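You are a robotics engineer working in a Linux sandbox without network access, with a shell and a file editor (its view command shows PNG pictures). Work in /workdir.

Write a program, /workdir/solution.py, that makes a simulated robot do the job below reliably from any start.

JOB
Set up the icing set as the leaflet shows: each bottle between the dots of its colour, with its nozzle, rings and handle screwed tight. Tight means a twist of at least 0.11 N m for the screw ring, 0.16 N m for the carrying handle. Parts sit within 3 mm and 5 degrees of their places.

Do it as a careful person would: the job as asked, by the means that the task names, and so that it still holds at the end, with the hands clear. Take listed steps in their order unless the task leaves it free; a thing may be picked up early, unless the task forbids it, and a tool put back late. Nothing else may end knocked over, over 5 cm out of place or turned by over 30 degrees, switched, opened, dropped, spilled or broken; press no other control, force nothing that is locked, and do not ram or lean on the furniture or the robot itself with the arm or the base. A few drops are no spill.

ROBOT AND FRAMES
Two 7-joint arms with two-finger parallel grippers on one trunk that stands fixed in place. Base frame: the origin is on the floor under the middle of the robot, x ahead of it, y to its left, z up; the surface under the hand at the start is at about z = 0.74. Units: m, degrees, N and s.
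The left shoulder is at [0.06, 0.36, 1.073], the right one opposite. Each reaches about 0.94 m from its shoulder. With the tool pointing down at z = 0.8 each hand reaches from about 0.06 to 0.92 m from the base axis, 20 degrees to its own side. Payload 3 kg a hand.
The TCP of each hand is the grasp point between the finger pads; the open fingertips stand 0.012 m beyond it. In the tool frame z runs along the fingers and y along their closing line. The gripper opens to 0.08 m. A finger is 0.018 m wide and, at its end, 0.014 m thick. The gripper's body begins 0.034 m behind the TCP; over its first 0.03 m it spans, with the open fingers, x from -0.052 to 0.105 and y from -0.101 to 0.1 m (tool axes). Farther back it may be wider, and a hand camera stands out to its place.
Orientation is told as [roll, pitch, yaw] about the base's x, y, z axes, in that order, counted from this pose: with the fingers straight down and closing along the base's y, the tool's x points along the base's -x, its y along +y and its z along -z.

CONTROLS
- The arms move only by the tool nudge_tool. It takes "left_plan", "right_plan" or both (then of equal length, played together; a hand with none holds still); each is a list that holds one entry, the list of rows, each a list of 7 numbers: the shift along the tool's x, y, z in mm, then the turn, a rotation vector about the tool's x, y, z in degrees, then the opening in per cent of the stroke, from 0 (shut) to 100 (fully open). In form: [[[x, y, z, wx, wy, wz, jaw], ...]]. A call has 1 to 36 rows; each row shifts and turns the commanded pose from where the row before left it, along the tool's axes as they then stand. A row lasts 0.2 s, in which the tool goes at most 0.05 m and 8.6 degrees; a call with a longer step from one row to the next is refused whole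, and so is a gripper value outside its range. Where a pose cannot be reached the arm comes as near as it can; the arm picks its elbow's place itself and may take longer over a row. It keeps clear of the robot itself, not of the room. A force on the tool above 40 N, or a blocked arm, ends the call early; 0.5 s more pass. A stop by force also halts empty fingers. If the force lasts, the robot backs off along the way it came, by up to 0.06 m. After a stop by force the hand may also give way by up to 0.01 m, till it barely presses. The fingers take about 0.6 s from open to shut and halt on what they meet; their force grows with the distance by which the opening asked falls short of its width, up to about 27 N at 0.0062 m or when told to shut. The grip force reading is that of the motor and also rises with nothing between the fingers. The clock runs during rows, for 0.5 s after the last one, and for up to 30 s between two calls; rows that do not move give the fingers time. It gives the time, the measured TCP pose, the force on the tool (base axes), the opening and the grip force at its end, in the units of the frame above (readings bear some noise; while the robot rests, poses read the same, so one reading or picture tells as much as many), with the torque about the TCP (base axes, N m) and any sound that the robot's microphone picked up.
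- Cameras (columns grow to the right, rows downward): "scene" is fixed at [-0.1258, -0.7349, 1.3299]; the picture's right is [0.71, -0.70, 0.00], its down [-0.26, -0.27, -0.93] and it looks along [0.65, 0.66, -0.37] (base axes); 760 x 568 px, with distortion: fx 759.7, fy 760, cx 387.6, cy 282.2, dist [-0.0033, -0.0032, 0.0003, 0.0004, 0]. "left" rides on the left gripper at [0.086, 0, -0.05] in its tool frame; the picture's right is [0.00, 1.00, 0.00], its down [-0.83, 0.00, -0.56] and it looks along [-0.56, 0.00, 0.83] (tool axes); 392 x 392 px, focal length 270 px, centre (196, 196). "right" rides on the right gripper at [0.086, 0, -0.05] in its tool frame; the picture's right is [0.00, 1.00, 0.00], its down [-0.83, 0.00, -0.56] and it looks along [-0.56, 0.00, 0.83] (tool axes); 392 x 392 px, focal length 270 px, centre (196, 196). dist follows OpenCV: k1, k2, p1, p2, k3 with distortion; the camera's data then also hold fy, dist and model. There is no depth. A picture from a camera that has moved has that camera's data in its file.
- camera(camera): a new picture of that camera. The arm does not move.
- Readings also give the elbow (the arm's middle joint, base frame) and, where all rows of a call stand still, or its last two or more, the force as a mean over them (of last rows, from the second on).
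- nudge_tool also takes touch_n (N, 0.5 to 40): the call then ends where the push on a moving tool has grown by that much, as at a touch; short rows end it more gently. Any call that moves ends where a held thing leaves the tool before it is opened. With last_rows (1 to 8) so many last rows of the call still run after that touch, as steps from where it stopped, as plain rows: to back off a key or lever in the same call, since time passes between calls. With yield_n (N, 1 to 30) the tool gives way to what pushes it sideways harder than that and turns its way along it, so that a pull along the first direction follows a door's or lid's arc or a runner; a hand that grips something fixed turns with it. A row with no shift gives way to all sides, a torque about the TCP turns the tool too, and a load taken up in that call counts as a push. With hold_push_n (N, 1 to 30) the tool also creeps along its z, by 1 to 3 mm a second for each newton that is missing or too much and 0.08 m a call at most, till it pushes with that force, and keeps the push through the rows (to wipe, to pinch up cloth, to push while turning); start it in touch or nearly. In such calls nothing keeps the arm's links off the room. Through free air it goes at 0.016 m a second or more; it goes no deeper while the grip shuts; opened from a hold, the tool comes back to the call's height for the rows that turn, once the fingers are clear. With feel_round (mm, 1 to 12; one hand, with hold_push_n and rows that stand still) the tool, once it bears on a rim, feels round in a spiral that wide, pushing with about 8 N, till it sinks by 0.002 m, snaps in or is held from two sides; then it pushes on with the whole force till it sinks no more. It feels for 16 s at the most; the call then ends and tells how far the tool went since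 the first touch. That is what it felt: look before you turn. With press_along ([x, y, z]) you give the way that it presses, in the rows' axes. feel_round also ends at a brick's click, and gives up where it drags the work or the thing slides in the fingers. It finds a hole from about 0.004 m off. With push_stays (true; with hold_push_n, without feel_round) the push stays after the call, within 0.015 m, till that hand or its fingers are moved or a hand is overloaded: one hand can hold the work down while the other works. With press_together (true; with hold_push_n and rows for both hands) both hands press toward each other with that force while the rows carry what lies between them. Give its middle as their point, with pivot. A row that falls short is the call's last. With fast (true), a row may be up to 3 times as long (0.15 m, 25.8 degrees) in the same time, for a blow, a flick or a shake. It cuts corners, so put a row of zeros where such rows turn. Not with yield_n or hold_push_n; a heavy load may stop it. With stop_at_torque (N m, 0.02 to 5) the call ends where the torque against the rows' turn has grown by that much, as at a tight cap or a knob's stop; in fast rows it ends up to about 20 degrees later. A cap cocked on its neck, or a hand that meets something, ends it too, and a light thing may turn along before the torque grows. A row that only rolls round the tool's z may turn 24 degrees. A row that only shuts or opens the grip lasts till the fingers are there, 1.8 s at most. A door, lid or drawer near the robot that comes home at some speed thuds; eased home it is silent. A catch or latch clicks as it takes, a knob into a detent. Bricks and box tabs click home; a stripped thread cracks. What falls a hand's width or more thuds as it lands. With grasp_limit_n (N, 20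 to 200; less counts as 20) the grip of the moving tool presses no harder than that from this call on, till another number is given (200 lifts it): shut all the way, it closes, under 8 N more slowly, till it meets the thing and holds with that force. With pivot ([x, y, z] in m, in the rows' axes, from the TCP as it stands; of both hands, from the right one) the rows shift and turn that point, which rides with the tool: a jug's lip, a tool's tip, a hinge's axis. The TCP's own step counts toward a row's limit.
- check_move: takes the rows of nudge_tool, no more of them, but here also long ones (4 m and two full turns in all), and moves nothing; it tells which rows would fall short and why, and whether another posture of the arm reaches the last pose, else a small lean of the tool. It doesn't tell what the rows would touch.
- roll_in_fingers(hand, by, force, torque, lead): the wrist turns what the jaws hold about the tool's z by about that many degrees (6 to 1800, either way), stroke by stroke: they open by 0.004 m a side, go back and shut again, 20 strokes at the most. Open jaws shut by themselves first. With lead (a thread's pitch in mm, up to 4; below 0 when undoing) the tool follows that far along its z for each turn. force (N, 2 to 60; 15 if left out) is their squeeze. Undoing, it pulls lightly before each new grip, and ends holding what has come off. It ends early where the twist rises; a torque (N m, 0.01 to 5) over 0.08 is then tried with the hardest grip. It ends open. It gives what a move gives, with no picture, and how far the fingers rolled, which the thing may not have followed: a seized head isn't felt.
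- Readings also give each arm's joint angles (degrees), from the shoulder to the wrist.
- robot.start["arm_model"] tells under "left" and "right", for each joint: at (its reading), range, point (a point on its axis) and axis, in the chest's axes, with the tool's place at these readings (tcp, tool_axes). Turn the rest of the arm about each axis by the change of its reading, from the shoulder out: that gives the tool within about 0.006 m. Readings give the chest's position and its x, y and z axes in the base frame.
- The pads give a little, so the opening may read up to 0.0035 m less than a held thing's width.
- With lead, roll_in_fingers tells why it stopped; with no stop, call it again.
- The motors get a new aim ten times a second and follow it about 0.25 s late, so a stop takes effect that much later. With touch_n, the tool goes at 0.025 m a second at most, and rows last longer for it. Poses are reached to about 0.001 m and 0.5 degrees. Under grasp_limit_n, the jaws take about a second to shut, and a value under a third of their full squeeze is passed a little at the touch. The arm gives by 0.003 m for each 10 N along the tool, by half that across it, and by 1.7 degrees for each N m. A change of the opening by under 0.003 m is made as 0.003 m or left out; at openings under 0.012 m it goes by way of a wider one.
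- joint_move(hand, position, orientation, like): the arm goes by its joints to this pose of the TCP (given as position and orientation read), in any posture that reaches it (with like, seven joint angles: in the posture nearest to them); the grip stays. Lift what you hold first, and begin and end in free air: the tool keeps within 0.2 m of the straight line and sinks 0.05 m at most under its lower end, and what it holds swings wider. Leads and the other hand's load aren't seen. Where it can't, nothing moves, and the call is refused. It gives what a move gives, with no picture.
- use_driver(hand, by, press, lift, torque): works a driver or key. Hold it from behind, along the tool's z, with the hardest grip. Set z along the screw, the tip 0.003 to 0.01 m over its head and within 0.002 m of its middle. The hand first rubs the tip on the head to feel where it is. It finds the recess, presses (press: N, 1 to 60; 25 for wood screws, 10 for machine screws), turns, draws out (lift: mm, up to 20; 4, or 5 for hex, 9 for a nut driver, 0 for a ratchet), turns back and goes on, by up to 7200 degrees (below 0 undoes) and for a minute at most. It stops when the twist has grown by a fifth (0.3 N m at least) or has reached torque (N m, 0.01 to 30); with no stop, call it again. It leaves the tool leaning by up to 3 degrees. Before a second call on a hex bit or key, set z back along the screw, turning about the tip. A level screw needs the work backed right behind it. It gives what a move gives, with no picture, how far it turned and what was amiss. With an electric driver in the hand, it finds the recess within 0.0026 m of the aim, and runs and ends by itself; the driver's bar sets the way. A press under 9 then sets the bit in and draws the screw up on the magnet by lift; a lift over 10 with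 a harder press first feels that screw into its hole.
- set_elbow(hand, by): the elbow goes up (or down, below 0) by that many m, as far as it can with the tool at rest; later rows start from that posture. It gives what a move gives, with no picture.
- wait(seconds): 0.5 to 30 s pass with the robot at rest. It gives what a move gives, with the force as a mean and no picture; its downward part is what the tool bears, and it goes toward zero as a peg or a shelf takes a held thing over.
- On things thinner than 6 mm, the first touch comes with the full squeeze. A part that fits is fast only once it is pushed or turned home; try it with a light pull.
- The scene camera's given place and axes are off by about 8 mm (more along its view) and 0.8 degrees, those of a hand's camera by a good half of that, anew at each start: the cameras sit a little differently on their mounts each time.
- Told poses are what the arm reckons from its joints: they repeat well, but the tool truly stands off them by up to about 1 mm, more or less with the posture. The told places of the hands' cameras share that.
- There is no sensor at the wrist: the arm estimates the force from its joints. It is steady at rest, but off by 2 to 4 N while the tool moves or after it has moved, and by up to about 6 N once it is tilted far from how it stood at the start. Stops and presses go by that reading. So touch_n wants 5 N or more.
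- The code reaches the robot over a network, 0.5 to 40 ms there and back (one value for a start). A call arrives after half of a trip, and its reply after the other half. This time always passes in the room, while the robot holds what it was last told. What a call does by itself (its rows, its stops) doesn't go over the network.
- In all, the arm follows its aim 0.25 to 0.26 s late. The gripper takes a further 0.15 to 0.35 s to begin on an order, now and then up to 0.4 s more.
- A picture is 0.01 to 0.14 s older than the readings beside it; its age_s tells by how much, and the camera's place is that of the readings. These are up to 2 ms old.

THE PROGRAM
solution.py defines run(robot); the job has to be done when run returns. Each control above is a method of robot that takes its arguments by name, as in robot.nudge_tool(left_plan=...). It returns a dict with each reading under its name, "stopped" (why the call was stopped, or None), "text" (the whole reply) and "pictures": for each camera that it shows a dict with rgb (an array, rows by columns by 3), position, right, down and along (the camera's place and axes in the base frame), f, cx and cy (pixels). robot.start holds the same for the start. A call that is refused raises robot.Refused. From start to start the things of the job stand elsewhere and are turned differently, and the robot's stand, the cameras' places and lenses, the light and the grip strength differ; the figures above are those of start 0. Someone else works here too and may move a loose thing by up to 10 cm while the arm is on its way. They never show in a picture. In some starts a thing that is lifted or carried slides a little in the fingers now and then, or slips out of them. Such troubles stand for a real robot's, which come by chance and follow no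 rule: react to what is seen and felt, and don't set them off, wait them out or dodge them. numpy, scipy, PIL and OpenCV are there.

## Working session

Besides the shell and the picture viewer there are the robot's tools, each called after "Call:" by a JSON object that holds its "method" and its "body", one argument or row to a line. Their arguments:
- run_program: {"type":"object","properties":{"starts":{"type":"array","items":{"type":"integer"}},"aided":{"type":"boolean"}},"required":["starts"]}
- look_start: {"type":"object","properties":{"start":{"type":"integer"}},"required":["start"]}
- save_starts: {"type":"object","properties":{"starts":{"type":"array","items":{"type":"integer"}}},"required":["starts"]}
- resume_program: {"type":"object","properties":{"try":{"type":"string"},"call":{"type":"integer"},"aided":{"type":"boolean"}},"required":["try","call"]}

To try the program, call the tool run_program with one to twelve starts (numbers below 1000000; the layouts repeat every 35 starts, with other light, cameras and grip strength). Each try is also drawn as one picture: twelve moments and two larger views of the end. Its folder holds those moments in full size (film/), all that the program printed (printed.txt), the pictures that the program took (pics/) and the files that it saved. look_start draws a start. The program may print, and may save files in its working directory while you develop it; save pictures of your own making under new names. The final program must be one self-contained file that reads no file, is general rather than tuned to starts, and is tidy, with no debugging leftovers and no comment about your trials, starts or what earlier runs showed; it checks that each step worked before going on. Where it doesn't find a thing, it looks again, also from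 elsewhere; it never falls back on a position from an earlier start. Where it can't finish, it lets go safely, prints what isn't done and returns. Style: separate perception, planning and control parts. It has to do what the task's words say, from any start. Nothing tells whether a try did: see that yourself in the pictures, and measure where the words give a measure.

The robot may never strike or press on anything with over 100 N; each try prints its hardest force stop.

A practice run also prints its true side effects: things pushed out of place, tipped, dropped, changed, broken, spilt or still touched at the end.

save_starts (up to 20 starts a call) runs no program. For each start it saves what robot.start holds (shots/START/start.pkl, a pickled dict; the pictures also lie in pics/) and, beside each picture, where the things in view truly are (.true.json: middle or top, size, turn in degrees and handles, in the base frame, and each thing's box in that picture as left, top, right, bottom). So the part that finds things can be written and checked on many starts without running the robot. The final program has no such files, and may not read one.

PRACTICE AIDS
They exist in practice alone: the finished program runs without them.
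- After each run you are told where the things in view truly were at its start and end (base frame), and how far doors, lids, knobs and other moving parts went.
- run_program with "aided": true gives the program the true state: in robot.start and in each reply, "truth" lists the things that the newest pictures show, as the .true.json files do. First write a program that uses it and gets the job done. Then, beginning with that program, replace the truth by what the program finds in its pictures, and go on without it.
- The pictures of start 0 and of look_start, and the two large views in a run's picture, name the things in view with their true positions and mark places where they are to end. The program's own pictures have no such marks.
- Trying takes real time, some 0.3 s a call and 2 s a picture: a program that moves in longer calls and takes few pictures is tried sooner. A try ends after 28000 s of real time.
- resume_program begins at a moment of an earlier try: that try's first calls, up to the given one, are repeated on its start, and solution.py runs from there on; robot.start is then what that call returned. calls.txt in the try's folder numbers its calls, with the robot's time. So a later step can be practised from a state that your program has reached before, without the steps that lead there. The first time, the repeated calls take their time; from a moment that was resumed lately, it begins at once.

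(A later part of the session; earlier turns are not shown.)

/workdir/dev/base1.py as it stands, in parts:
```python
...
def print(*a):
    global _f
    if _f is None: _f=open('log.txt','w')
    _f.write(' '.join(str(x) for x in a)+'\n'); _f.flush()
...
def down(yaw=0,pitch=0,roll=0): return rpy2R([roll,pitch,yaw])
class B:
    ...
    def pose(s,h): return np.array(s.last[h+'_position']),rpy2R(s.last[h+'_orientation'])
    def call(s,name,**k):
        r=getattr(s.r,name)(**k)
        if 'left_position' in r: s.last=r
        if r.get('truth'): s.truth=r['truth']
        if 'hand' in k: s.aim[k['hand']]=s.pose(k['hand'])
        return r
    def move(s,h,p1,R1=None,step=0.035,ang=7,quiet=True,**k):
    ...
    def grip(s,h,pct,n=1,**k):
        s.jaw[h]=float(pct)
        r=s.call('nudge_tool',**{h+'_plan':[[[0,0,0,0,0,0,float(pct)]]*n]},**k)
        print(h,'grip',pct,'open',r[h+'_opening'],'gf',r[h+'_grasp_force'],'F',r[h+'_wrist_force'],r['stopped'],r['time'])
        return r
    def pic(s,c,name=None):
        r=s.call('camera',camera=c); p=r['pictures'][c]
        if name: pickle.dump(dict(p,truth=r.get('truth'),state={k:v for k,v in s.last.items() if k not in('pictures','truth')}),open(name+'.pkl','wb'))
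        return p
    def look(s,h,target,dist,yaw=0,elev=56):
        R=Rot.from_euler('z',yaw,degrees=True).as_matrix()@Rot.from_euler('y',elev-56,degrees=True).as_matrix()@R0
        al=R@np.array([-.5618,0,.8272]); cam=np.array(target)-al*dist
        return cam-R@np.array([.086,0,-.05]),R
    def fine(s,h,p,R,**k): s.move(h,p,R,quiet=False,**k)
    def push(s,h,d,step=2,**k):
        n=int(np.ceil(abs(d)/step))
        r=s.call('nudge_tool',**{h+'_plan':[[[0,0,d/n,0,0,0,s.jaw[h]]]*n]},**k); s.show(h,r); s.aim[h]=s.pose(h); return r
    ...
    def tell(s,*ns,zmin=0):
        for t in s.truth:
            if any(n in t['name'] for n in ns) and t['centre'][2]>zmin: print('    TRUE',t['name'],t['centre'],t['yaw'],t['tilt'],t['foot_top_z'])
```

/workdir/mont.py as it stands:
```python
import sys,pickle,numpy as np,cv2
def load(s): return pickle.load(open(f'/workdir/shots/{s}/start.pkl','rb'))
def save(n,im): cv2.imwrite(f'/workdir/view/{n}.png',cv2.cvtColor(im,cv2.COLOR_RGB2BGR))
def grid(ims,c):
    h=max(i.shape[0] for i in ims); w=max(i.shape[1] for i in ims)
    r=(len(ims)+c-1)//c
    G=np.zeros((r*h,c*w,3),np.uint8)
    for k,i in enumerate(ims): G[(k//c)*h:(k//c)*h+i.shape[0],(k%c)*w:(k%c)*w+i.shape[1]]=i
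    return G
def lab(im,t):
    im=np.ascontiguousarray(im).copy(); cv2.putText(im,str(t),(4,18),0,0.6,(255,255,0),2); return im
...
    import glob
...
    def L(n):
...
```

```bash
cd /workdir; R=$(ls -d runs/* | tail -1); echo $R; cut -c1-260 $R/log.txt; cat >> mont.py <<'EOF'
def show(run,names,f=.9,c=5,out='a'):
    import glob
    d=glob.glob(f'/workdir/runs/{run:03d}_*')[0]
    def L(n):
        im=pickle.load(open(f'{d}/{n}.pkl','rb'))['rgb']
        if im.shape[0]==392: im=im[::-1,::-1]
        return lab(cv2.resize(im,None,fx=f,fy=f,interpolation=cv2.INTER_CUBIC),n)
    save(out,grid([L(n) for n in names],c))
EOF
python -c "
from mont import *
show(7,['b_upgreen','b_overgreen','b_ingreen','b_overchoc','b_donechoc','n_over','n_in','n_done','r_over','r_in','r_done'],.9,4)"
```

```text
runs/007_start1
left move [0.501 0.382 0.809] err [ 0.5 -0.2 -0.2] ang [ 0.1  0.1 -0. ] F [0.7, 0.6, 0.1] stop None t 3.7
left grip 0 open 0.0439 gf 27.1 F [1.0, 0.6, 0.0] None 5.3
    9.9 [0.5007, 0.3821, 0.9304] [0.0, 0.1, -35.0] F [-0.8, -0.6, -1.9] T [0.02, -0.11, -0.03] op 0.0439 gf 26.6 stop None {}
    TRUE green icing bottle [0.5, 0.382, 0.91] -125.0 0 [0.861, 0.959]
left move [0.5348 0.2595 0.855 ] err [ 0.3 -0.  -0.3] ang [-0.1 -0.1  0.1] F [0.4, -0.5, -1.2] stop None t 14.2
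    TRUE green icing bottle [0.535, 0.259, 0.835] -54.0 0 [0.786, 0.884]
    16.6 [0.5349, 0.2602, 0.8422] [0.0, 0.0, 35.8] F [0.9, -0.9, 0.7] T [0.11, 0.25, 0.13] op 0.0439 gf 26.8 stop stopped in row 9 (left hand): the force on the tool changed by as much as was asked; the commanded pose now lies on the row's line, as far along a
    TRUE green icing bottle [0.535, 0.26, 0.822] -54.0 0 [0.773, 0.871]
left grip 75 open 0.0598 gf 0.0 F [1.8, -1.2, 1.8] None 17.5
    TRUE marble caddy [0.567, 0.215, 0.764] 95.0 0 [0.74, 0.789]
    TRUE green icing bottle [0.534, 0.26, 0.799] -54.0 0 [0.75, 0.848]
left move [0.672 0.405 0.809] err [ 0.1 -0.1 -0.1] ang [0.1 0.  0. ] F [-0.7, -2.1, 2.6] stop None t 22.3
left grip 0 open 0.0439 gf 27.4 F [-1.2, -1.8, 2.6] None 23.8
    28.4 [0.6713, 0.4047, 0.93] [0.1, 0.0, 21.0] F [-0.4, -0.8, -1.8] T [0.0, -0.16, -0.11] op 0.0439 gf 27.2 stop None {}
    TRUE pink icing bottle [0.671, 0.404, 0.91] -69.0 0 [0.861, 0.959]
left move [0.6216 0.2204 0.855 ] err [ 0.8 -0.7 -0.4] ang [-0.2 -0.2  0.1] F [-1.0, 0.8, -0.2] stop None t 31.7
    TRUE pink icing bottle [0.622, 0.219, 0.835] -84.0 0 [0.786, 0.884]
    36.3 [0.6222, 0.2202, 0.819] [-0.2, -0.2, 5.9] F [2.0, -1.0, -0.1] T [0.08, 0.4, -0.05] op 0.0439 gf 26.9 stop stopped in row 20 (left hand): the force on the tool changed by as much as was asked; the commanded pose now lies on the row's line, as far along
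    TRUE pink icing bottle [0.622, 0.22, 0.799] -84.0 0 [0.75, 0.849]
left grip 75 open 0.0598 gf 0.1 F [1.8, -1.2, 1.9] None 37.5
    TRUE marble caddy [0.567, 0.215, 0.764] 95.0 0 [0.74, 0.789]
    TRUE pink icing bottle [0.622, 0.22, 0.799] -84.0 0 [0.75, 0.848]
left move [0.51  0.466 0.809] err [ 0.5 -0.2  0.3] ang [ 0.   0.1 -0.1] F [-0.2, -1.4, 1.7] stop None t 42.9
left grip 0 open 0.0439 gf 26.8 F [0.2, -1.4, 1.8] None 44.5
    49.2 [0.5097, 0.4659, 0.9301] [-0.1, 0.1, -53.1] F [2.4, 0.1, -2.0] T [0.04, 0.35, -0.04] op 0.0439 gf 27.1 stop None {}
    TRUE chocolate icing bottle [0.509, 0.466, 0.91] -53.0 0 [0.861, 0.959]
left move [0.5443 0.1647 0.855 ] err [ 0.9 -0.  -0.1] ang [-0.   0.2 -0.1] F [-0.8, 0.3, -0.3] stop None t 53.1
    TRUE chocolate icing bottle [0.544, 0.164, 0.835] -24.0 0 [0.786, 0.884]
    57.9 [0.545, 0.1646, 0.8192] [-0.1, 0.1, -24.3] F [0.2, -0.6, -0.7] T [0.01, 0.24, -0.06] op 0.0439 gf 27.1 stop stopped in row 21 (left hand): the force on the tool changed by as much as was asked; the commanded pose now lies on the row's line, as far alo
    TRUE chocolate icing bottle [0.544, 0.164, 0.799] -24.0 0 [0.75, 0.848]
left grip 75 open 0.0598 gf 0.0 F [0.6, -0.6, -0.3] None 59.0
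    TRUE marble caddy [0.567, 0.215, 0.764] 95.0 0 [0.74, 0.789]
    TRUE chocolate icing bottle [0.544, 0.164, 0.799] -24.0 0 [0.75, 0.848]
left move [ 0.677 -0.021  0.771] err [ 1.3  0.5 -0.3] ang [ 0.1 -0.1 -0.1] F [0.5, -1.1, -0.8] stop None t 67.4
left grip 0 open 0.0164 gf 26.8 F [0.8, -1.1, -0.8] None 69.2
    TRUE blue leaf nozzle [0.676, -0.021, 0.947] -91.0 0 [0.926, 0.967]
left move [0.5348 0.2595 0.885 ] err [ 0.  -0.3 -0.9] ang [-0.2 -0.   0.2] F [-0.2, 0.3, 2.4] stop None t 78.3
    TRUE blue leaf nozzle [0.535, 0.259, 0.881] 29.0 0 [0.861, 0.902]
    81.5 [0.5346, 0.2596, 0.8644] [-0.1, 0.1, 30.2] F [0.7, 0.7, 1.3] T [-0.08, 0.14, -0.15] op 0.0164 gf 26.5 stop stopped in row 13 (left hand): the force on the tool changed by as much as was asked; the commanded pose now lies on the row's line, as far alon
    TRUE blue leaf nozzle [0.535, 0.259, 0.862] 29.0 0 [0.841, 0.882]
left grip 45 open 0.0364 gf 0.0 F [1.2, 0.3, 1.2] None 82.7
    TRUE green icing bottle [0.534, 0.26, 0.799] -54.0 0 [0.75, 0.848]
    TRUE blue leaf nozzle [0.535, 0.259, 0.861] 29.0 0 [0.841, 0.882]
left move [ 0.475 -0.018  0.757] err [-0.2  0.2 -0.5] ang [ 0.3 -0.2 -0. ] F [0.8, -0.3, 1.3] stop None t 88.7
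left grip 0 open 0.0333 gf 27.1 F [0.9, -0.4, 1.1] None 89.8
left move [0.5348 0.2595 0.905 ] err [-0.3  0.1 -0.1] ang [-0.1 -0.1  0.1] F [-0.5, 0.7, 3.0] stop None t 95.3
    TRUE screw ring [0.535, 0.26, 0.896] -28.0 0 [0.888, 0.903]
    100.7 [0.5349, 0.2594, 0.864] [-0.1, 0.0, 30.1] F [0.1, 0.5, -1.4] T [-0.21, 0.12, -0.13] op 0.0333 gf 26.8 stop stopped in row 24 (left hand): the force on the tool changed by as much as was asked; the commanded pose now lies on the row's line, as far alo
    TRUE blue leaf nozzle [0.535, 0.26, 0.861] 29.0 0 [0.841, 0.882]
    TRUE screw ring [0.535, 0.259, 0.855] -28.0 2 [0.847, 0.863]
    143.9 [0.5342, 0.2612, 0.8582] [-0.1, 0.1, -150.4] F [1.1, 1.1, 0.7] T [-0.21, 0.14, -0.05] op 0.0515 gf 0.2 stop None {'fingers rolled': 720.0, 'strokes': 5}
    TRUE marble caddy [0.567, 0.215, 0.764] 95.0 0 [0.74, 0.789]
    TRUE green icing bottle [0.534, 0.261, 0.799] -57.0 0 [0.75, 0.848]
    TRUE blue leaf nozzle [0.534, 0.261, 0.861] 24.0 0 [0.841, 0.882]
    TRUE screw ring [0.534, 0.261, 0.848] -29.0 0 [0.841, 0.856]
```

View /workdir/view/a.png

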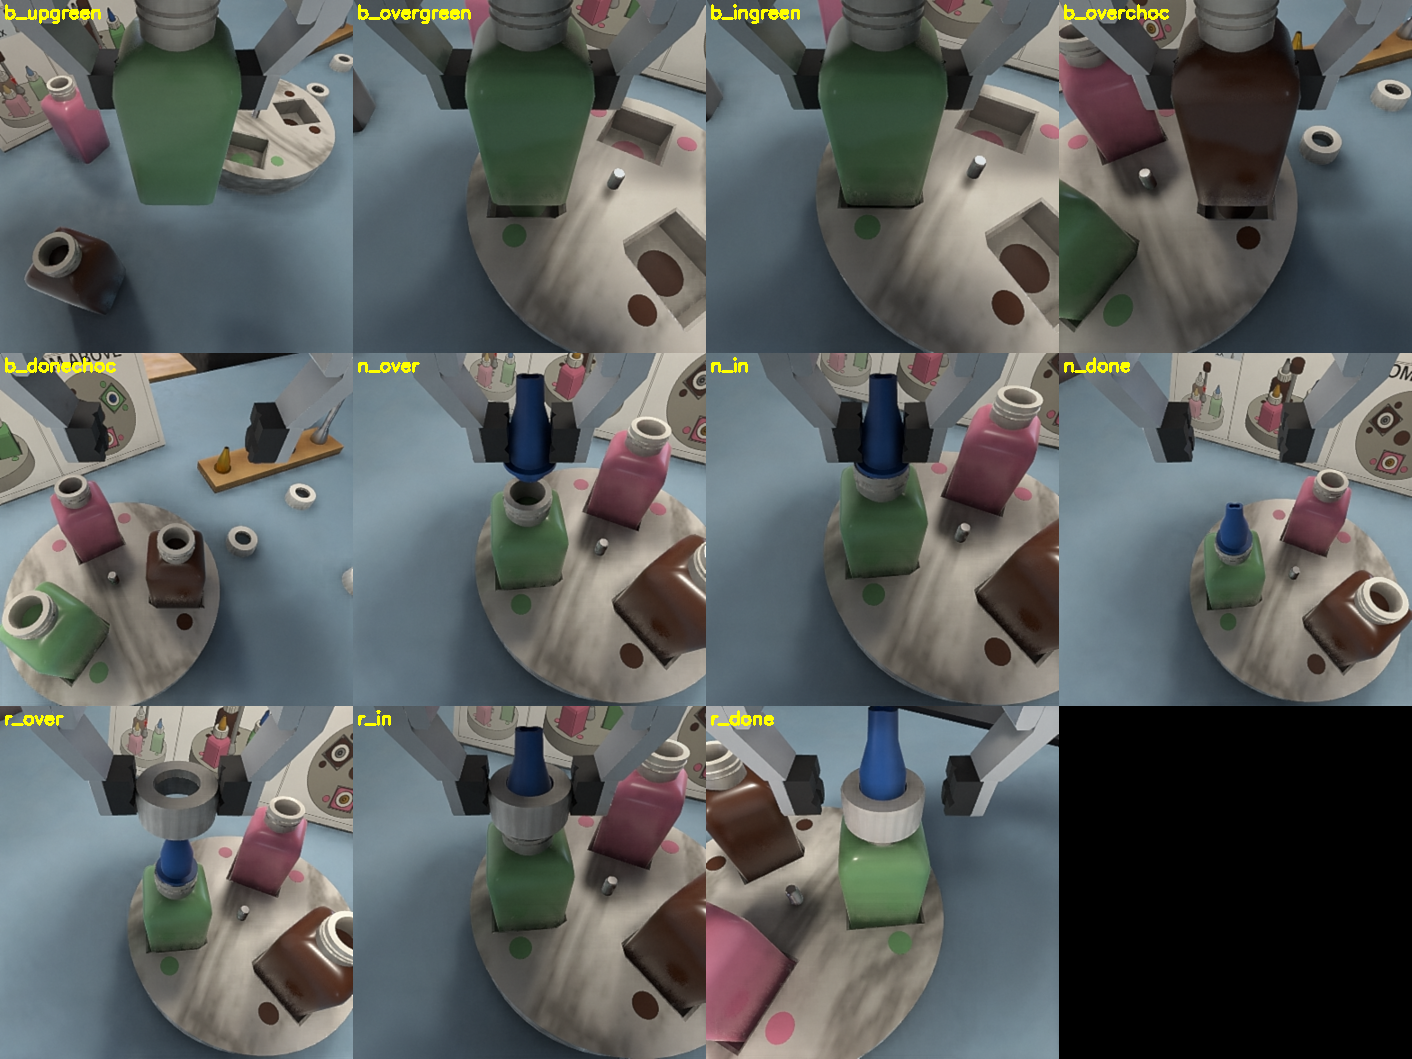

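```bash
cd /workdir; tail -3 runs/007_start1/calls.txt; cat dev/base1.py > solution.py; cat >> solution.py <<'EOF'
def run(robot):
    b=B(robot); h='left'
    C=np.array([.5669,.2149]); A=5.77
    P=lambda a,z: np.array([*(C+.055*np.array([np.cos(np.radians(a)),np.sin(np.radians(a))])),z])
    for by,tq in((720,.13),(90,.13),(90,.16),(90,.2)):
        r=b.call('roll_in_fingers',hand=h,by=by,force=15,torque=tq,lead=3); print(tq); b.show(h,r)
        b.pic(h,'r_done'); b.tell('ring','blue','green','caddy',zmin=.76)
    b.jaw[h]=65.
    p,R=b.pose(h)
    b.move(h,[*p[:2],.96],R); b.pic(h,'r_top')
    b.move(h,[.6,0,.97],down(-40))
    hd=np.array([.675,-.134,.886])
    b.move(h,[*hd[:2],.95],down(-40)); b.pic(h,'h_pre')
    b.fine(h,hd,down(-40)); b.grip(h,0); b.pic(h,'h_held')
    b.move(h,hd+[0,0,.025],step=.01); b.tell('handle')
    b.move(h,[.64,-.1,1.04],step=.025); b.show(h,b.call('wait',seconds=1)); b.pic(h,'h_up'); b.tell('handle')
    b.move(h,[*C,1.04],down(5),step=.025)
    b.fine(h,[*C,.93],down(5),step=.02); b.pic(h,'h_over'); b.tell('handle')
    b.push(h,24,touch_n=6); b.pic(h,'h_in'); b.tell('handle')
    for by,tq in((720,.19),(720,.19),(720,.19),(90,.24),(90,.3)):
        r=b.call('roll_in_fingers',hand=h,by=by,force=15,torque=tq,lead=2); print(tq); b.show(h,r)
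        b.pic(h,'h_done'); b.tell('handle','caddy',zmin=.76)
EOF
```

```text
70 100.7 s camera
71 143.9 s roll_in_fingers
72 143.9 s camera
```

Call:
{"method": "resume_program", "body": {
  "try": "runs/007_start1",
  "call": 72,
  "aided": true
}}

```text
start 1: the program ran to its end; ended at 247 s after 35 calls; force stops 1, the hardest at 40 N; side effects: none; picture: runs/008_start1/film.png
truly, at the start (base frame, m): marble caddy middle [0.567, 0.215, 0.764], turned 95.0 degrees; chocolate icing bottle middle [0.51, 0.466, 0.789], turned -53.0 degrees; silver star nozzle middle [0.676, -0.076, 0.767], turned -91.0 degrees; pink icing bottle middle [0.672, 0.405, 0.789], turned -69.0 degrees; gold round nozzle middle [0.678, 0.034, 0.767], turned -91.0 degrees; green icing bottle middle [0.501, 0.382, 0.789], turned -125.0 degrees; blue leaf nozzle middle [0.677, -0.021, 0.767], turned -91.0 degrees; screw ring middle [0.569, 0.071, 0.747], turned -71.0 degrees; screw ring middle [0.475, -0.018, 0.747], turned -88.0 degrees; screw ring middle [0.596, -0.037, 0.747], turned -70.0 degrees; carrying handle middle [0.675, -0.134, 0.824], turned -91.0 degrees; nozzle rack middle [0.676, -0.051, 0.753], turned -91.0 degrees; icing set leaflet middle [0.843, 0.301, 0.873], turned -83.0 degrees
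truly, at the end (base frame, m): marble caddy middle [0.567, 0.215, 0.764], turned 95.0 degrees; chocolate icing bottle middle [0.544, 0.164, 0.799], turned -24.0 degrees; silver star nozzle middle [0.676, -0.076, 0.767], turned -91.0 degrees; pink icing bottle middle [0.622, 0.22, 0.799], turned -84.0 degrees; gold round nozzle middle [0.678, 0.034, 0.767], turned -91.0 degrees; green icing bottle middle [0.534, 0.261, 0.799], turned -53.0 degrees; blue leaf nozzle middle [0.534, 0.261, 0.861], turned 28.0 degrees; screw ring middle [0.569, 0.071, 0.747], turned -71.0 degrees; screw ring middle [0.534, 0.261, 0.846], turned 58.0 degrees; screw ring middle [0.596, -0.037, 0.747], turned -70.0 degrees; carrying handle middle [0.675, -0.134, 0.824], turned -91.0 degrees; icing set leaflet middle [0.843, 0.301, 0.873], turned -83.0 degrees; nozzle rack middle [0.676, -0.051, 0.753], turned -91.0 degrees
```

```bash
cd /workdir; R=$(ls -d runs/* | tail -1); echo $R; cut -c1-360 $R/log.txt; python -c "
from mont import *
show(8,['r_done','r_top','h_pre','h_held','h_up','h_over','h_in','h_done'],.9,4)"
```

```text
runs/008_start1
0.13
    171.7 [0.5342, 0.2603, 0.8552] [-0.1, 0.4, 178.0] F [0.6, 0.6, 1.1] T [-0.01, 0.14, -0.12] op 0.052 gf 0.0 stop the twist at the wrist rose to the torque asked for {'fingers rolled': 222.0, 'strokes': 4}
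    TRUE marble caddy [0.567, 0.215, 0.764] 95.0 0 [0.74, 0.789]
    TRUE green icing bottle [0.534, 0.26, 0.799] -54.0 0 [0.75, 0.848]
    TRUE blue leaf nozzle [0.534, 0.26, 0.861] 27.0 0 [0.841, 0.882]
    TRUE screw ring [0.534, 0.26, 0.846] 63.0 0 [0.839, 0.853]
0.13
    185.1 [0.5342, 0.2604, 0.855] [0.0, 0.5, 162.3] F [-0.1, -1.4, 0.9] T [0.23, 0.08, 0.09] op 0.0502 gf 0.1 stop the twist at the wrist rose to the torque asked for {'fingers rolled': 2.0, 'strokes': 2}
    TRUE marble caddy [0.567, 0.215, 0.764] 95.0 0 [0.74, 0.789]
    TRUE green icing bottle [0.534, 0.26, 0.799] -55.0 0 [0.75, 0.848]
    TRUE blue leaf nozzle [0.534, 0.26, 0.861] 26.0 0 [0.841, 0.882]
    TRUE screw ring [0.534, 0.26, 0.846] 56.0 0 [0.839, 0.853]
0.16
    198.0 [0.5343, 0.2613, 0.8548] [0.1, 0.5, 154.6] F [2.4, 1.1, 2.3] T [-0.24, 0.16, -0.19] op 0.0502 gf 0.1 stop the twist at the wrist rose to the torque asked for {'fingers rolled': 2.0, 'strokes': 2}
    TRUE marble caddy [0.567, 0.215, 0.764] 95.0 0 [0.74, 0.789]
    TRUE green icing bottle [0.535, 0.26, 0.799] -55.0 0 [0.75, 0.848]
    TRUE blue leaf nozzle [0.535, 0.261, 0.861] 27.0 0 [0.841, 0.882]
    TRUE screw ring [0.535, 0.26, 0.846] 56.0 0 [0.839, 0.853]
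0.2
    210.9 [0.5344, 0.2612, 0.855] [-0.1, 0.6, 145.3] F [0.8, 0.9, 0.2] T [-0.05, -0.05, 0.0] op 0.0515 gf 0.0 stop the twist at the wrist rose to the torque asked for {'fingers rolled': 2.0, 'strokes': 2}
    TRUE marble caddy [0.567, 0.215, 0.764] 95.0 0 [0.74, 0.789]
    TRUE green icing bottle [0.534, 0.261, 0.799] -53.0 0 [0.75, 0.848]
    TRUE blue leaf nozzle [0.534, 0.261, 0.861] 28.0 0 [0.841, 0.882]
    TRUE screw ring [0.534, 0.261, 0.846] 58.0 0 [0.839, 0.853]
left move [ 0.675 -0.134  0.95 ] err [-4.5  5.8  0.1] ang [0.1 0.2 0. ] F [-0.1, 0.9, 1.4] stop None t 221.9
left move [ 0.675 -0.134  0.886] err [-4.6  5.8 64.3] ang [0.1 0.1 0. ] F [0.0, 0.6, 1.4] stop None t 222.7
left grip 0 open 0.0 gf 20.8 F [0.1, 0.5, 1.4] None 223.8
left move [ 0.675 -0.134  0.911] err [-4.7  5.8 39.3] ang [0. 0. 0.] F [-0.1, 0.5, 1.3] stop None t 224.6
    TRUE carrying handle [0.675, -0.134, 0.824] -91.0 0 [0.754, 0.894]
left move [ 0.64 -0.1   1.04] err [ 15.9  -4.2 -40.9] ang [1.  1.1 2.1] F [0.6, -1.2, 1.4] stop stopped in row 6 (right hand): the force on the tool passed its limit at 40 N (the readings are from after the stop); the commanded pose is now the measured one t 226.2
    227.7 [0.6558, -0.1044, 0.9992] [0.1, 1.4, -38.1] F [0.4, -0.4, 1.1] T [0.14, -0.09, -0.08] op 0.0 gf 20.5 stop None {'stops so far': '1, the hardest at 40 N'}
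    TRUE carrying handle [0.675, -0.134, 0.824] -91.0 0 [0.754, 0.894]
left move [0.5669 0.2149 0.93  ] err [ 0.9  0.1 -0.9] ang [ 0.  -0.3 -0.3] F [0.5, -0.5, 1.0] stop None t 233.2
    TRUE carrying handle [0.675, -0.134, 0.824] -91.0 0 [0.754, 0.894]
    236.2 [0.5681, 0.2156, 0.9052] [0.0, -0.3, 4.7] F [0.6, -1.1, 0.5] T [0.16, 0.05, -0.08] op 0.0 gf 21.0 stop None {'stops so far': '1, the hardest at 40 N'}
    TRUE carrying handle [0.675, -0.134, 0.824] -91.0 0 [0.754, 0.894]
0.19
    238.3 [0.5681, 0.2157, 0.9053] [0.0, -0.3, 4.7] F [0.6, -1.1, 0.6] T [0.17, 0.04, -0.07] op 0.0 gf 20.9 stop the jaws are shut, and hold nothing {'stops so far': '1, the hardest at 40 N', 'fingers rolled': 0.0, 'strokes': 0}
    TRUE marble caddy [0.567, 0.215, 0.764] 95.0 0 [0.74, 0.789]
    TRUE carrying handle [0.675, -0.134, 0.824] -91.0 0 [0.754, 0.894]
0.19
    240.4 [0.5681, 0.2157, 0.9053] [0.0, -0.3, 4.7] F [0.6, -1.1, 0.6] T [0.17, 0.05, -0.09] op 0.0 gf 20.3 stop the jaws are shut, and hold nothing {'stops so far': '1, the hardest at 40 N', 'fingers rolled': 0.0, 'strokes': 0}
    TRUE marble caddy [0.567, 0.215, 0.764] 95.0 0 [0.74, 0.789]
    TRUE carrying handle [0.675, -0.134, 0.824] -91.0 0 [0.754, 0.894]
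0.19
    242.4 [0.5681, 0.2157, 0.9053] [0.0, -0.3, 4.7] F [0.6, -1.2, 0.5] T [0.18, 0.04, -0.08] op 0.0 gf 20.6 stop the jaws are shut, and hold nothing {'stops so far': '1, the hardest at 40 N', 'fingers rolled': 0.0, 'strokes': 0}
    TRUE marble caddy [0.567, 0.215, 0.764] 95.0 0 [0.74, 0.789]
    TRUE carrying handle [0.675, -0.134, 0.824] -91.0 0 [0.754, 0.894]
0.24
    244.5 [0.5681, 0.2157, 0.9053] [0.0, -0.3, 4.7] F [0.6, -1.1, 0.5] T [0.16, 0.05, -0.08] op 0.0 gf 21.1 stop the jaws are shut, and hold nothing {'stops so far': '1, the hardest at 40 N', 'fingers rolled': 0.0, 'strokes': 0}
    TRUE marble caddy [0.567, 0.215, 0.764] 95.0 0 [0.74, 0.789]
    TRUE carrying handle [0.675, -0.134, 0.824] -91.0 0 [0.754, 0.894]
0.3
    246.6 [0.5681, 0.2157, 0.9053] [0.0, -0.3, 4.7] F [0.7, -1.3, 0.6] T [0.19, 0.05, -0.08] op 0.0 gf 20.6 stop the jaws are shut, and hold nothing {'stops so far': '1, the hardest at 40 N', 'fingers rolled': 0.0, 'strokes': 0}
    TRUE marble caddy [0.567, 0.215, 0.764] 95.0 0 [0.74, 0.789]
    TRUE carrying handle [0.675, -0.134, 0.824] -91.0 0 [0.754, 0.894]
```

View /workdir/view/a.png

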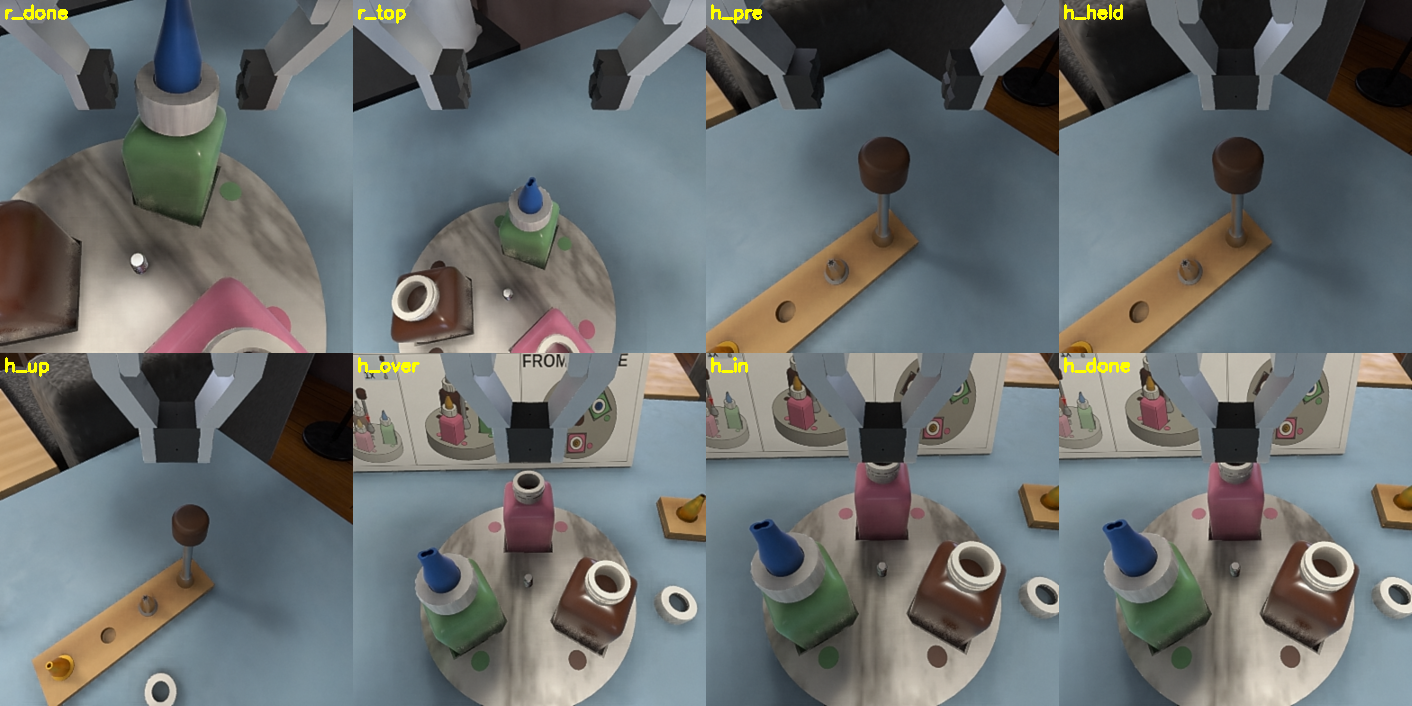

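```bash
cd /workdir; grep -n roll runs/008_start1/calls.txt | head -3; cat dev/base1.py > solution.py; cat >> solution.py <<'EOF'
def run(robot):
    b=B(robot); h='left'
    def rel():
        b.pic(h); y={t['name'][:5]:t for t in b.truth if t['centre'][2]>.76}
        print('      rel',y['screw']['yaw']-y['green']['yaw'],'green',y['green']['yaw'],y['screw']['centre'],'caddy',y['marbl']['yaw'])
    r=b.call('roll_in_fingers',hand=h,by=720,force=15,torque=.13,lead=3); b.show(h,r); rel()
    p,R=b.pose(h)
    b.move(h,p,down(-120))
    b.grip(h,0)
    for i in range(26):
        r=b.call('nudge_tool',left_plan=[[[0,0,0,0,0,1.,0]]]); print(i,r['left_orientation'][2],r['left_ft_torque'][2],r['stopped'],[k for k in r if 'sound' in k or 'hear' in k])
        if i%3==2: rel()
    b.aim[h]=b.pose(h)
    b.grip(h,65); rel()
    for tq in(.25,.35,.5,.8):
        r=b.call('roll_in_fingers',hand=h,by=60,force=15,torque=tq,lead=3); print(tq); b.show(h,r); rel()
EOF
```

```text
71:71 143.9 s roll_in_fingers
73:73 171.7 s roll_in_fingers
75:75 185.1 s roll_in_fingers
```

Call:
{"method": "resume_program", "body": {
  "try": "runs/007_start1",
  "call": 72,
  "aided": true
}}

```text
start 1: the program ran to its end; ended at 257 s after 48 calls; force stops 0; side effects: none; picture: runs/009_start1/film.png
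truly, at the start (base frame, m): marble caddy middle [0.567, 0.215, 0.764], turned 95.0 degrees; chocolate icing bottle middle [0.51, 0.466, 0.789], turned -53.0 degrees; silver star nozzle middle [0.676, -0.076, 0.767], turned -91.0 degrees; pink icing bottle middle [0.672, 0.405, 0.789], turned -69.0 degrees; gold round nozzle middle [0.678, 0.034, 0.767], turned -91.0 degrees; green icing bottle middle [0.501, 0.382, 0.789], turned -125.0 degrees; blue leaf nozzle middle [0.677, -0.021, 0.767], turned -91.0 degrees; screw ring middle [0.569, 0.071, 0.747], turned -71.0 degrees; screw ring middle [0.475, -0.018, 0.747], turned -88.0 degrees; screw ring middle [0.596, -0.037, 0.747], turned -70.0 degrees; carrying handle middle [0.675, -0.134, 0.824], turned -91.0 degrees; nozzle rack middle [0.676, -0.051, 0.753], turned -91.0 degrees; icing set leaflet middle [0.843, 0.301, 0.873], turned -83.0 degrees
truly, at the end (base frame, m): marble caddy middle [0.567, 0.215, 0.764], turned 95.0 degrees; chocolate icing bottle middle [0.544, 0.164, 0.799], turned -24.0 degrees; silver star nozzle middle [0.676, -0.076, 0.767], turned -91.0 degrees; pink icing bottle middle [0.622, 0.22, 0.799], turned -84.0 degrees; gold round nozzle middle [0.678, 0.034, 0.767], turned -91.0 degrees; green icing bottle middle [0.535, 0.26, 0.799], turned -55.0 degrees; blue leaf nozzle middle [0.535, 0.26, 0.861], turned 24.0 degrees; screw ring middle [0.569, 0.071, 0.747], turned -71.0 degrees; screw ring middle [0.535, 0.26, 0.846], turned 49.0 degrees; screw ring middle [0.596, -0.037, 0.747], turned -70.0 degrees; carrying handle middle [0.675, -0.134, 0.824], turned -91.0 degrees; icing set leaflet middle [0.843, 0.301, 0.873], turned -83.0 degrees; nozzle rack middle [0.676, -0.051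, 0.753], turned -91.0 degrees
```

```bash
cd /workdir; R=$(ls -d runs/* | tail -1); echo $R; cut -c1-360 $R/log.txt
```

```text
runs/009_start1
    171.7 [0.534, 0.2603, 0.8554] [0.0, 0.3, 178.8] F [0.4, 1.2, 0.9] T [-0.07, 0.11, -0.05] op 0.051 gf 0.1 stop the twist at the wrist rose to the torque asked for {'fingers rolled': 222.0, 'strokes': 4}
      rel 117.0 green -54.0 [0.534, 0.26, 0.846] caddy 95.0
left grip 0 open 0.0322 gf 27.1 F [2.1, -0.2, 0.2] None 176.1
0 -121.0 -0.11 None []
1 -122.0 -0.04 None []
2 -122.9 0.19 None []
      rel 117.0 green -57.0 [0.534, 0.26, 0.846] caddy 95.0
3 -123.5 0.15 None []
4 -124.9 0.14 None []
5 -125.5 0.06 None []
      rel 115.0 green -57.0 [0.534, 0.26, 0.846] caddy 95.0
6 -126.6 0.22 None []
7 -127.3 0.34 None []
8 -128.5 0.46 None []
      rel 112.0 green -57.0 [0.534, 0.26, 0.846] caddy 95.0
9 -129.5 0.4 None []
10 -130.4 0.43 None []
11 -131.1 0.4 None []
      rel 109.0 green -57.0 [0.534, 0.26, 0.846] caddy 95.0
12 -132.3 0.3 None []
13 -133.0 0.27 None []
14 -134.2 0.46 None []
      rel 107.0 green -57.0 [0.534, 0.26, 0.846] caddy 95.0
15 -135.0 0.51 None []
16 -136.3 0.42 None []
17 -137.0 0.56 None []
      rel 105.0 green -57.0 [0.534, 0.261, 0.846] caddy 95.0
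18 -138.3 0.47 None []
19 -139.0 0.52 None []
20 -140.1 0.48 None []
      rel 105.0 green -57.0 [0.534, 0.261, 0.846] caddy 95.0
21 -141.4 0.41 None []
22 -142.1 0.27 None []
23 -143.4 0.38 None []
      rel 104.0 green -57.0 [0.534, 0.261, 0.846] caddy 95.0
24 -144.2 0.45 None []
25 -145.5 0.49 None []
left grip 65 open 0.0523 gf 0.0 F [0.4, 0.1, -0.7] None 196.7
      rel 104.0 green -57.0 [0.534, 0.261, 0.846] caddy 95.0
0.25
    210.7 [0.5341, 0.2609, 0.8554] [0.0, 0.4, -171.2] F [-0.3, -1.1, -2.1] T [0.14, 0.06, 0.14] op 0.0517 gf 0.0 stop the twist at the wrist rose to the torque asked for {'fingers rolled': 23.0, 'strokes': 2}
      rel 105.0 green -55.0 [0.534, 0.26, 0.846] caddy 95.0
0.35
    225.5 [0.5335, 0.2615, 0.8553] [-0.1, 0.4, 150.0] F [-0.5, 0.7, 0.3] T [-0.12, 0.03, -0.07] op 0.051 gf 0.0 stop the twist at the wrist rose to the torque asked for {'fingers rolled': 36.0, 'strokes': 2}
      rel 104.0 green -56.0 [0.534, 0.26, 0.846] caddy 95.0
0.5
    241.6 [0.5337, 0.2616, 0.8556] [-0.1, 0.5, 151.3] F [1.4, -0.6, 1.1] T [0.12, 0.05, -0.01] op 0.0504 gf 0.0 stop None {'fingers rolled': 60.0, 'strokes': 2}
      rel 104.0 green -57.0 [0.534, 0.261, 0.846] caddy 95.0
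0.8
    257.1 [0.5333, 0.2619, 0.8554] [-0.2, 0.7, 152.4] F [-0.2, -1.2, 1.4] T [-0.02, -0.07, -0.14] op 0.0502 gf 0.0 stop None {'fingers rolled': 60.0, 'strokes': 2}
      rel 104.0 green -55.0 [0.535, 0.26, 0.846] caddy 95.0
```

```bash
cd /workdir; cat dev/base1.py > solution.py; cat >> solution.py <<'EOF'
def run(robot):
    b=B(robot); h='left'
    C=np.array([.5669,.2149]); A=5.77
    b.jaw[h]=65.
    p,R=b.pose(h)
    b.move('right',[.33,-.42,1.05],down()); print(b.last['right_joint angles'],b.last['right_elbow'])
    b.move(h,[*p[:2],.96],R)
    b.move(h,[.6,0,.97],down(-40))
    hd=np.array([.675,-.134,.886])
    b.move(h,[*hd[:2],.95],down(-40),quiet=False); print(b.last['left_joint angles'])
    b.fine(h,hd,down(-40)); b.grip(h,0); b.pic(h,'h_held')
    b.move(h,hd+[0,0,.025],step=.01); b.tell('handle')
    b.move(h,[.62,-.1,.93],step=.02); b.show(h,b.call('wait',seconds=1)); b.pic(h,'h_up'); b.tell('handle')
    b.move(h,[.40,0,.93],down(-40),step=.025)
    b.move(h,[.40,0,.88],down(-40),step=.025)
    b.push(h,15,step=1,touch_n=5); b.pic(h); b.tell('handle')
    b.grip(h,65); b.call('wait',seconds=3); b.pic(h,'h_table'); b.tell('handle')
    b.move(h,[.40,0,.95]); b.call('wait',seconds=5);  b.pic(h,'h_table2'); b.tell('handle')
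    b.move(h,[.40,0,.872]); b.grip(h,0)
    b.move(h,[.40,0,1.04],step=.025)
    b.move(h,[*C,1.04],down(5),step=.025)
    b.fine(h,[*C,.93],down(5),step=.02); b.pic(h,'h_over'); b.tell('handle')
    b.push(h,24,touch_n=6); b.pic(h,'h_in'); b.tell('handle')
    for by,tq in((720,.19),(720,.19),(720,.19),(90,.24),(90,.3),(60,.5),(60,.8)):
        r=b.call('roll_in_fingers',hand=h,by=by,force=15,torque=tq,lead=1.5); print(tq); b.show(h,r)
        b.pic(h,'h_done'); b.tell('handle','caddy',zmin=.76)
EOF
```

```text
(no output)
```

Call:
{"method": "resume_program", "body": {
  "try": "runs/007_start1",
  "call": 72,
  "aided": true
}}

```text
start 1: the program ran to its end; ended at 357 s after 43 calls; force stops 0; side effects: none; picture: runs/010_start1/film.png
truly, at the start (base frame, m): marble caddy middle [0.567, 0.215, 0.764], turned 95.0 degrees; chocolate icing bottle middle [0.51, 0.466, 0.789], turned -53.0 degrees; silver star nozzle middle [0.676, -0.076, 0.767], turned -91.0 degrees; pink icing bottle middle [0.672, 0.405, 0.789], turned -69.0 degrees; gold round nozzle middle [0.678, 0.034, 0.767], turned -91.0 degrees; green icing bottle middle [0.501, 0.382, 0.789], turned -125.0 degrees; blue leaf nozzle middle [0.677, -0.021, 0.767], turned -91.0 degrees; screw ring middle [0.569, 0.071, 0.747], turned -71.0 degrees; screw ring middle [0.475, -0.018, 0.747], turned -88.0 degrees; screw ring middle [0.596, -0.037, 0.747], turned -70.0 degrees; carrying handle middle [0.675, -0.134, 0.824], turned -91.0 degrees; nozzle rack middle [0.676, -0.051, 0.753], turned -91.0 degrees; icing set leaflet middle [0.843, 0.301, 0.873], turned -83.0 degrees
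truly, at the end (base frame, m): marble caddy middle [0.567, 0.215, 0.764], turned 95.0 degrees; chocolate icing bottle middle [0.544, 0.164, 0.799], turned -24.0 degrees; silver star nozzle middle [0.676, -0.076, 0.767], turned -91.0 degrees; pink icing bottle middle [0.622, 0.22, 0.799], turned -84.0 degrees; gold round nozzle middle [0.678, 0.034, 0.767], turned -91.0 degrees; green icing bottle middle [0.534, 0.261, 0.799], turned -57.0 degrees; blue leaf nozzle middle [0.534, 0.261, 0.861], turned 24.0 degrees; screw ring middle [0.569, 0.071, 0.747], turned -71.0 degrees; screw ring middle [0.534, 0.261, 0.848], turned -29.0 degrees; screw ring middle [0.596, -0.037, 0.747], turned -70.0 degrees; carrying handle middle [0.567, 0.215, 0.845], turned -47.0 degrees; icing set leaflet middle [0.843, 0.301, 0.873], turned -83.0 degrees; nozzle rack middle [0.676, -0.051, 0.753], turned -91.0 degrees
```

```bash
cd /workdir; R=$(ls -d runs/* | tail -1); echo $R; cut -c1-300 $R/log.txt;  python -c "
from mont import *
show(10,['h_held','h_table2','h_over','h_in','h_done'],.9,5)"
```

```text
runs/010_start1
[-4.3, -52.2, -8.1, 165.2, -6.8, 66.8, -6.5] [-0.1399, -0.3572, 1.331]
left move [0.5344 0.2611 0.96  ] err [-1.  -1.3  0.1] ang [0. 0. 0.] F [2.6, 0.1, -0.6] stop None t 148.0
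left move [ 0.675 -0.134  0.95 ] err [0.6 0.  0.9] ang [0.1 0.1 0.2] F [2.3, 1.7, 0.5] stop None t 153.7
[27.8, 58.9, 23.5, 47.6, -20.5, 76.8, 5.6]
left move [ 0.675 -0.134  0.886] err [ 1.1 -0.3 -0.4] ang [0.1 0.1 0.2] F [2.5, -0.8, 1.1] stop None t 155.1
left grip 0 open 0.0307 gf 26.7 F [2.4, -0.8, 1.0] None 156.7
    TRUE carrying handle [0.675, -0.134, 0.849] -91.0 0 [0.779, 0.92]
    161.2 [0.6202, -0.1002, 0.9297] [0.0, 0.1, -39.8] F [0.2, -0.9, 0.5] T [0.09, 0.11, -0.22] op 0.0307 gf 27.1 stop None {}
    TRUE carrying handle [0.619, -0.1, 0.868] -91.0 0 [0.798, 0.938]
left move [0.4  0.   0.93] err [ 0.2  1.6 -1.3] ang [-0.1 -0.2 -0.2] F [1.1, -1.5, -0.5] stop None t 163.9
    168.2 [0.4001, 0.0002, 0.8716] [0.1, -0.2, -40.2] F [0.5, 0.4, 0.8] T [-0.04, 0.35, 0.02] op 0.0307 gf 27.4 stop stopped in row 12 (left hand): the force on the tool changed by as much as was asked; the commanded pose now lies on the row's line, as far along as the tool got {'stopped in row 12 (
    TRUE carrying handle [0.399, 0.0, 0.81] -92.0 0 [0.74, 0.88]
left grip 65 open 0.0517 gf 0.0 F [0.6, 0.5, 0.5] None 169.3
    TRUE carrying handle [0.399, 0.0, 0.81] -92.0 0 [0.74, 0.88]
    TRUE carrying handle [0.399, 0.0, 0.81] -92.0 0 [0.74, 0.88]
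left grip 0 open 0.0307 gf 27.1 F [-0.7, -0.2, 0.8] None 182.8
left move [0.5669 0.2149 0.93  ] err [-0.4  0.6  0.2] ang [-0.1 -0.1 -0. ] F [1.6, -0.8, 1.6] stop None t 190.0
    TRUE carrying handle [0.566, 0.214, 0.869] -46.0 1 [0.798, 0.939]
    192.8 [0.5673, 0.2152, 0.9119] [0.0, -0.1, 5.0] F [0.9, -0.3, -0.9] T [0.02, 0.07, -0.17] op 0.0307 gf 27.4 stop stopped in row 11 (left hand): the force on the tool changed by as much as was asked; the commanded pose now lies on the row's line, as far along as the tool got {'stopped in row 11 (
    TRUE carrying handle [0.567, 0.215, 0.85] -46.0 0 [0.78, 0.92]
0.19
    235.4 [0.5671, 0.2152, 0.9085] [-0.2, -0.6, -175.6] F [0.3, 0.8, 0.2] T [-0.14, 0.04, 0.1] op 0.0478 gf 0.2 stop None {'fingers rolled': 720.0, 'strokes': 5}
    TRUE marble caddy [0.567, 0.215, 0.764] 95.0 0 [0.74, 0.789]
    TRUE carrying handle [0.567, 0.215, 0.848] -46.0 0 [0.778, 0.918]
0.19
    295.2 [0.567, 0.2152, 0.9052] [-0.7, -0.3, -110.8] F [1.0, 0.8, -0.2] T [0.02, 0.12, -0.11] op 0.0481 gf 0.1 stop the twist at the wrist rose to the torque asked for {'fingers rolled': 679.0, 'strokes': 6}
    TRUE marble caddy [0.567, 0.215, 0.764] 95.0 0 [0.74, 0.789]
    TRUE carrying handle [0.567, 0.215, 0.845] -32.0 0 [0.775, 0.915]
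0.19
    307.7 [0.567, 0.2153, 0.9053] [-0.7, -0.2, -115.3] F [0.4, 0.8, 0.4] T [-0.04, 0.14, -0.2] op 0.0478 gf 0.0 stop the twist at the wrist rose to the torque asked for {'fingers rolled': 2.0, 'strokes': 2}
    TRUE marble caddy [0.567, 0.215, 0.764] 95.0 0 [0.74, 0.789]
    TRUE carrying handle [0.567, 0.215, 0.845] -35.0 0 [0.775, 0.915]
0.24
    320.5 [0.5671, 0.2154, 0.9055] [-0.7, -0.1, -122.7] F [0.0, -0.1, -0.1] T [-0.09, 0.09, -0.2] op 0.0478 gf 0.1 stop the twist at the wrist rose to the torque asked for {'fingers rolled': 2.0, 'strokes': 2}
    TRUE marble caddy [0.567, 0.215, 0.764] 95.0 0 [0.74, 0.789]
    TRUE carrying handle [0.567, 0.215, 0.845] -42.0 0 [0.775, 0.915]
0.3
    333.1 [0.5669, 0.2152, 0.9057] [-0.6, -0.1, -131.3] F [1.1, 0.5, 0.2] T [-0.09, 0.19, -0.03] op 0.0478 gf 0.0 stop the twist at the wrist rose to the torque asked for {'fingers rolled': 2.0, 'strokes': 2}
    TRUE marble caddy [0.567, 0.215, 0.764] 95.0 0 [0.74, 0.789]
    TRUE carrying handle [0.567, 0.215, 0.845] -46.0 0 [0.775, 0.915]
0.5
    341.4 [0.5669, 0.2154, 0.906] [-0.1, -0.6, 168.6] F [1.3, -0.1, -1.4] T [0.0, 0.21, -0.13] op 0.0481 gf 0.1 stop None {'fingers rolled': 60.0, 'strokes': 1}
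    TRUE marble caddy [0.567, 0.215, 0.764] 95.0 0 [0.74, 0.789]
    TRUE carrying handle [0.567, 0.215, 0.845] -46.0 0 [0.775, 0.915]
0.8
    356.5 [0.5669, 0.2152, 0.9068] [-0.5, -0.4, 170.0] F [0.9, -0.5, 1.5] T [0.04, 0.21, -0.06] op 0.0478 gf 0.1 stop None {'fingers rolled': 60.0, 'strokes': 2}
    TRUE marble caddy [0.567, 0.215, 0.764] 95.0 0 [0.74, 0.789]
    TRUE carrying handle [0.567, 0.215, 0.845] -47.0 0 [0.775, 0.915]
```

View /workdir/view/a.png

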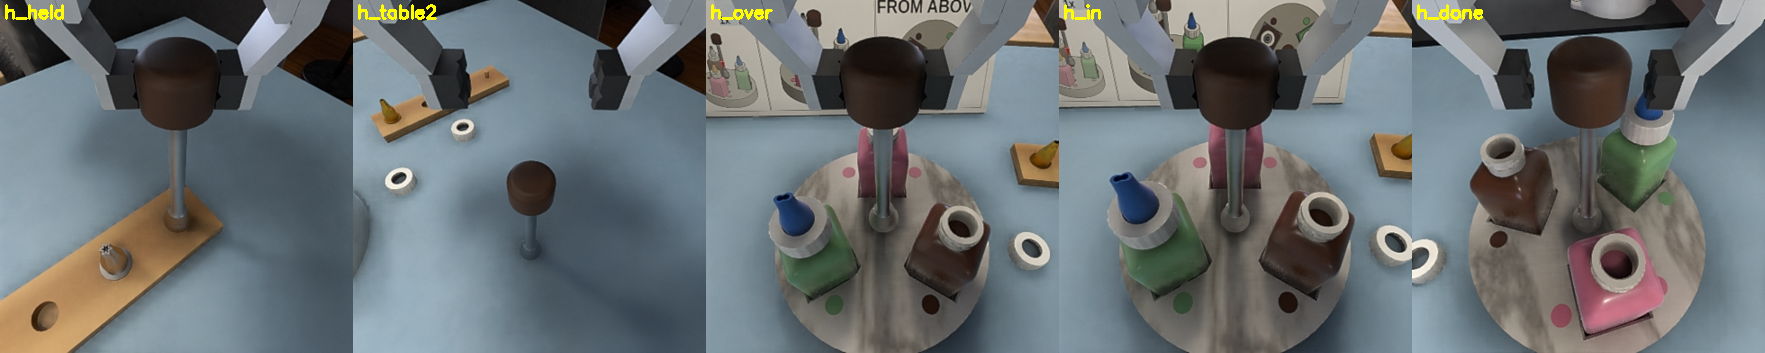

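```bash
cd /workdir; cat dev/base1.py > solution.py; cat >> solution.py <<'EOF'
def run(robot):
    b=B(robot); t0=time.time(); print(t0)
    TT=b.truth
    T={t['name']:t for t in b.truth}
    PARK={'left':[.38,.45,1.05],'right':[.38,-.45,1.05]}
    c=np.array(T['marble caddy']['centre'])+[0,0,.011]
    b.move('right',PARK['right'],down())
    for h,ys,sg in(('left',(.42,.15),1),('right',(-.28,-.03),-1)):
        for i,y in enumerate(ys):
            b.move(h,*b.look(h,[.62,y,.74],.43,elev=78),step=.045,ang=8); b.pic(h,'s%s%d'%(h[0],i))
        az=np.degrees(np.arctan2(c[1]-sg*.36,c[0]-.06))
        d=np.hypot(c[1]-sg*.36,c[0]-.06)
        views=[(40,62,.27),(0,50 if d>.7 else 72,.24),(-60,60,.25),(-120,60,.26)] if d<.76 else [(40,50,.29),(0,45,.27),(-45,50,.28),(0,52,.36)]
        for i,(ry,el,ds) in enumerate(views):
            b.move(h,*b.look(h,c,ds,yaw=az+sg*ry,elev=el),step=.045,ang=8); b.pic(h,'c%s%d'%(h[0],i))
        p,R=b.aim[h]
        b.move(h,[min(p[0],.6),p[1],1.0],down(az),step=.045,ang=8)
        b.jaw[h]=70.
        names=['green icing bottle','chocolate icing bottle','pink icing bottle'] if h=='left' else ['screw ring','gold round nozzle','silver star nozzle','carrying handle']
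        for n in names:
            t=T[n]; q=np.array(t['centre']); az=np.degrees(np.arctan2(q[1]-sg*.36,q[0]-.06)); d=np.hypot(q[1]-sg*.36,q[0]-.06)
            z=.90 if 'bottle' in n else .885 if 'handle' not in n or t['tilt'] else .96
            bk=max(0,d-.78); u=np.array([np.cos(np.radians(az)),np.sin(np.radians(az)),0])
            if 'silver' in n and not T['carrying handle']['tilt']: z=.925
            p=np.array([*q[:2],z])-bk*u
            if z>b.aim[h][0][2]: b.move(h,[*b.aim[h][0][:2],z])
            b.move(h,[*p[:2],max(z,b.aim[h][0][2])],down(az),step=.045,ang=8); b.move(h,p); b.pic(h,'o'+n[:4])
        b.jaw[h]=100.
        b.move(h,[*b.aim[h][0][:2],.97]); b.move(h,PARK[h],down(),step=.045,ang=8)
    print(time.time()-t0, b.last['time'])
EOF
```

```text
(no output)
```

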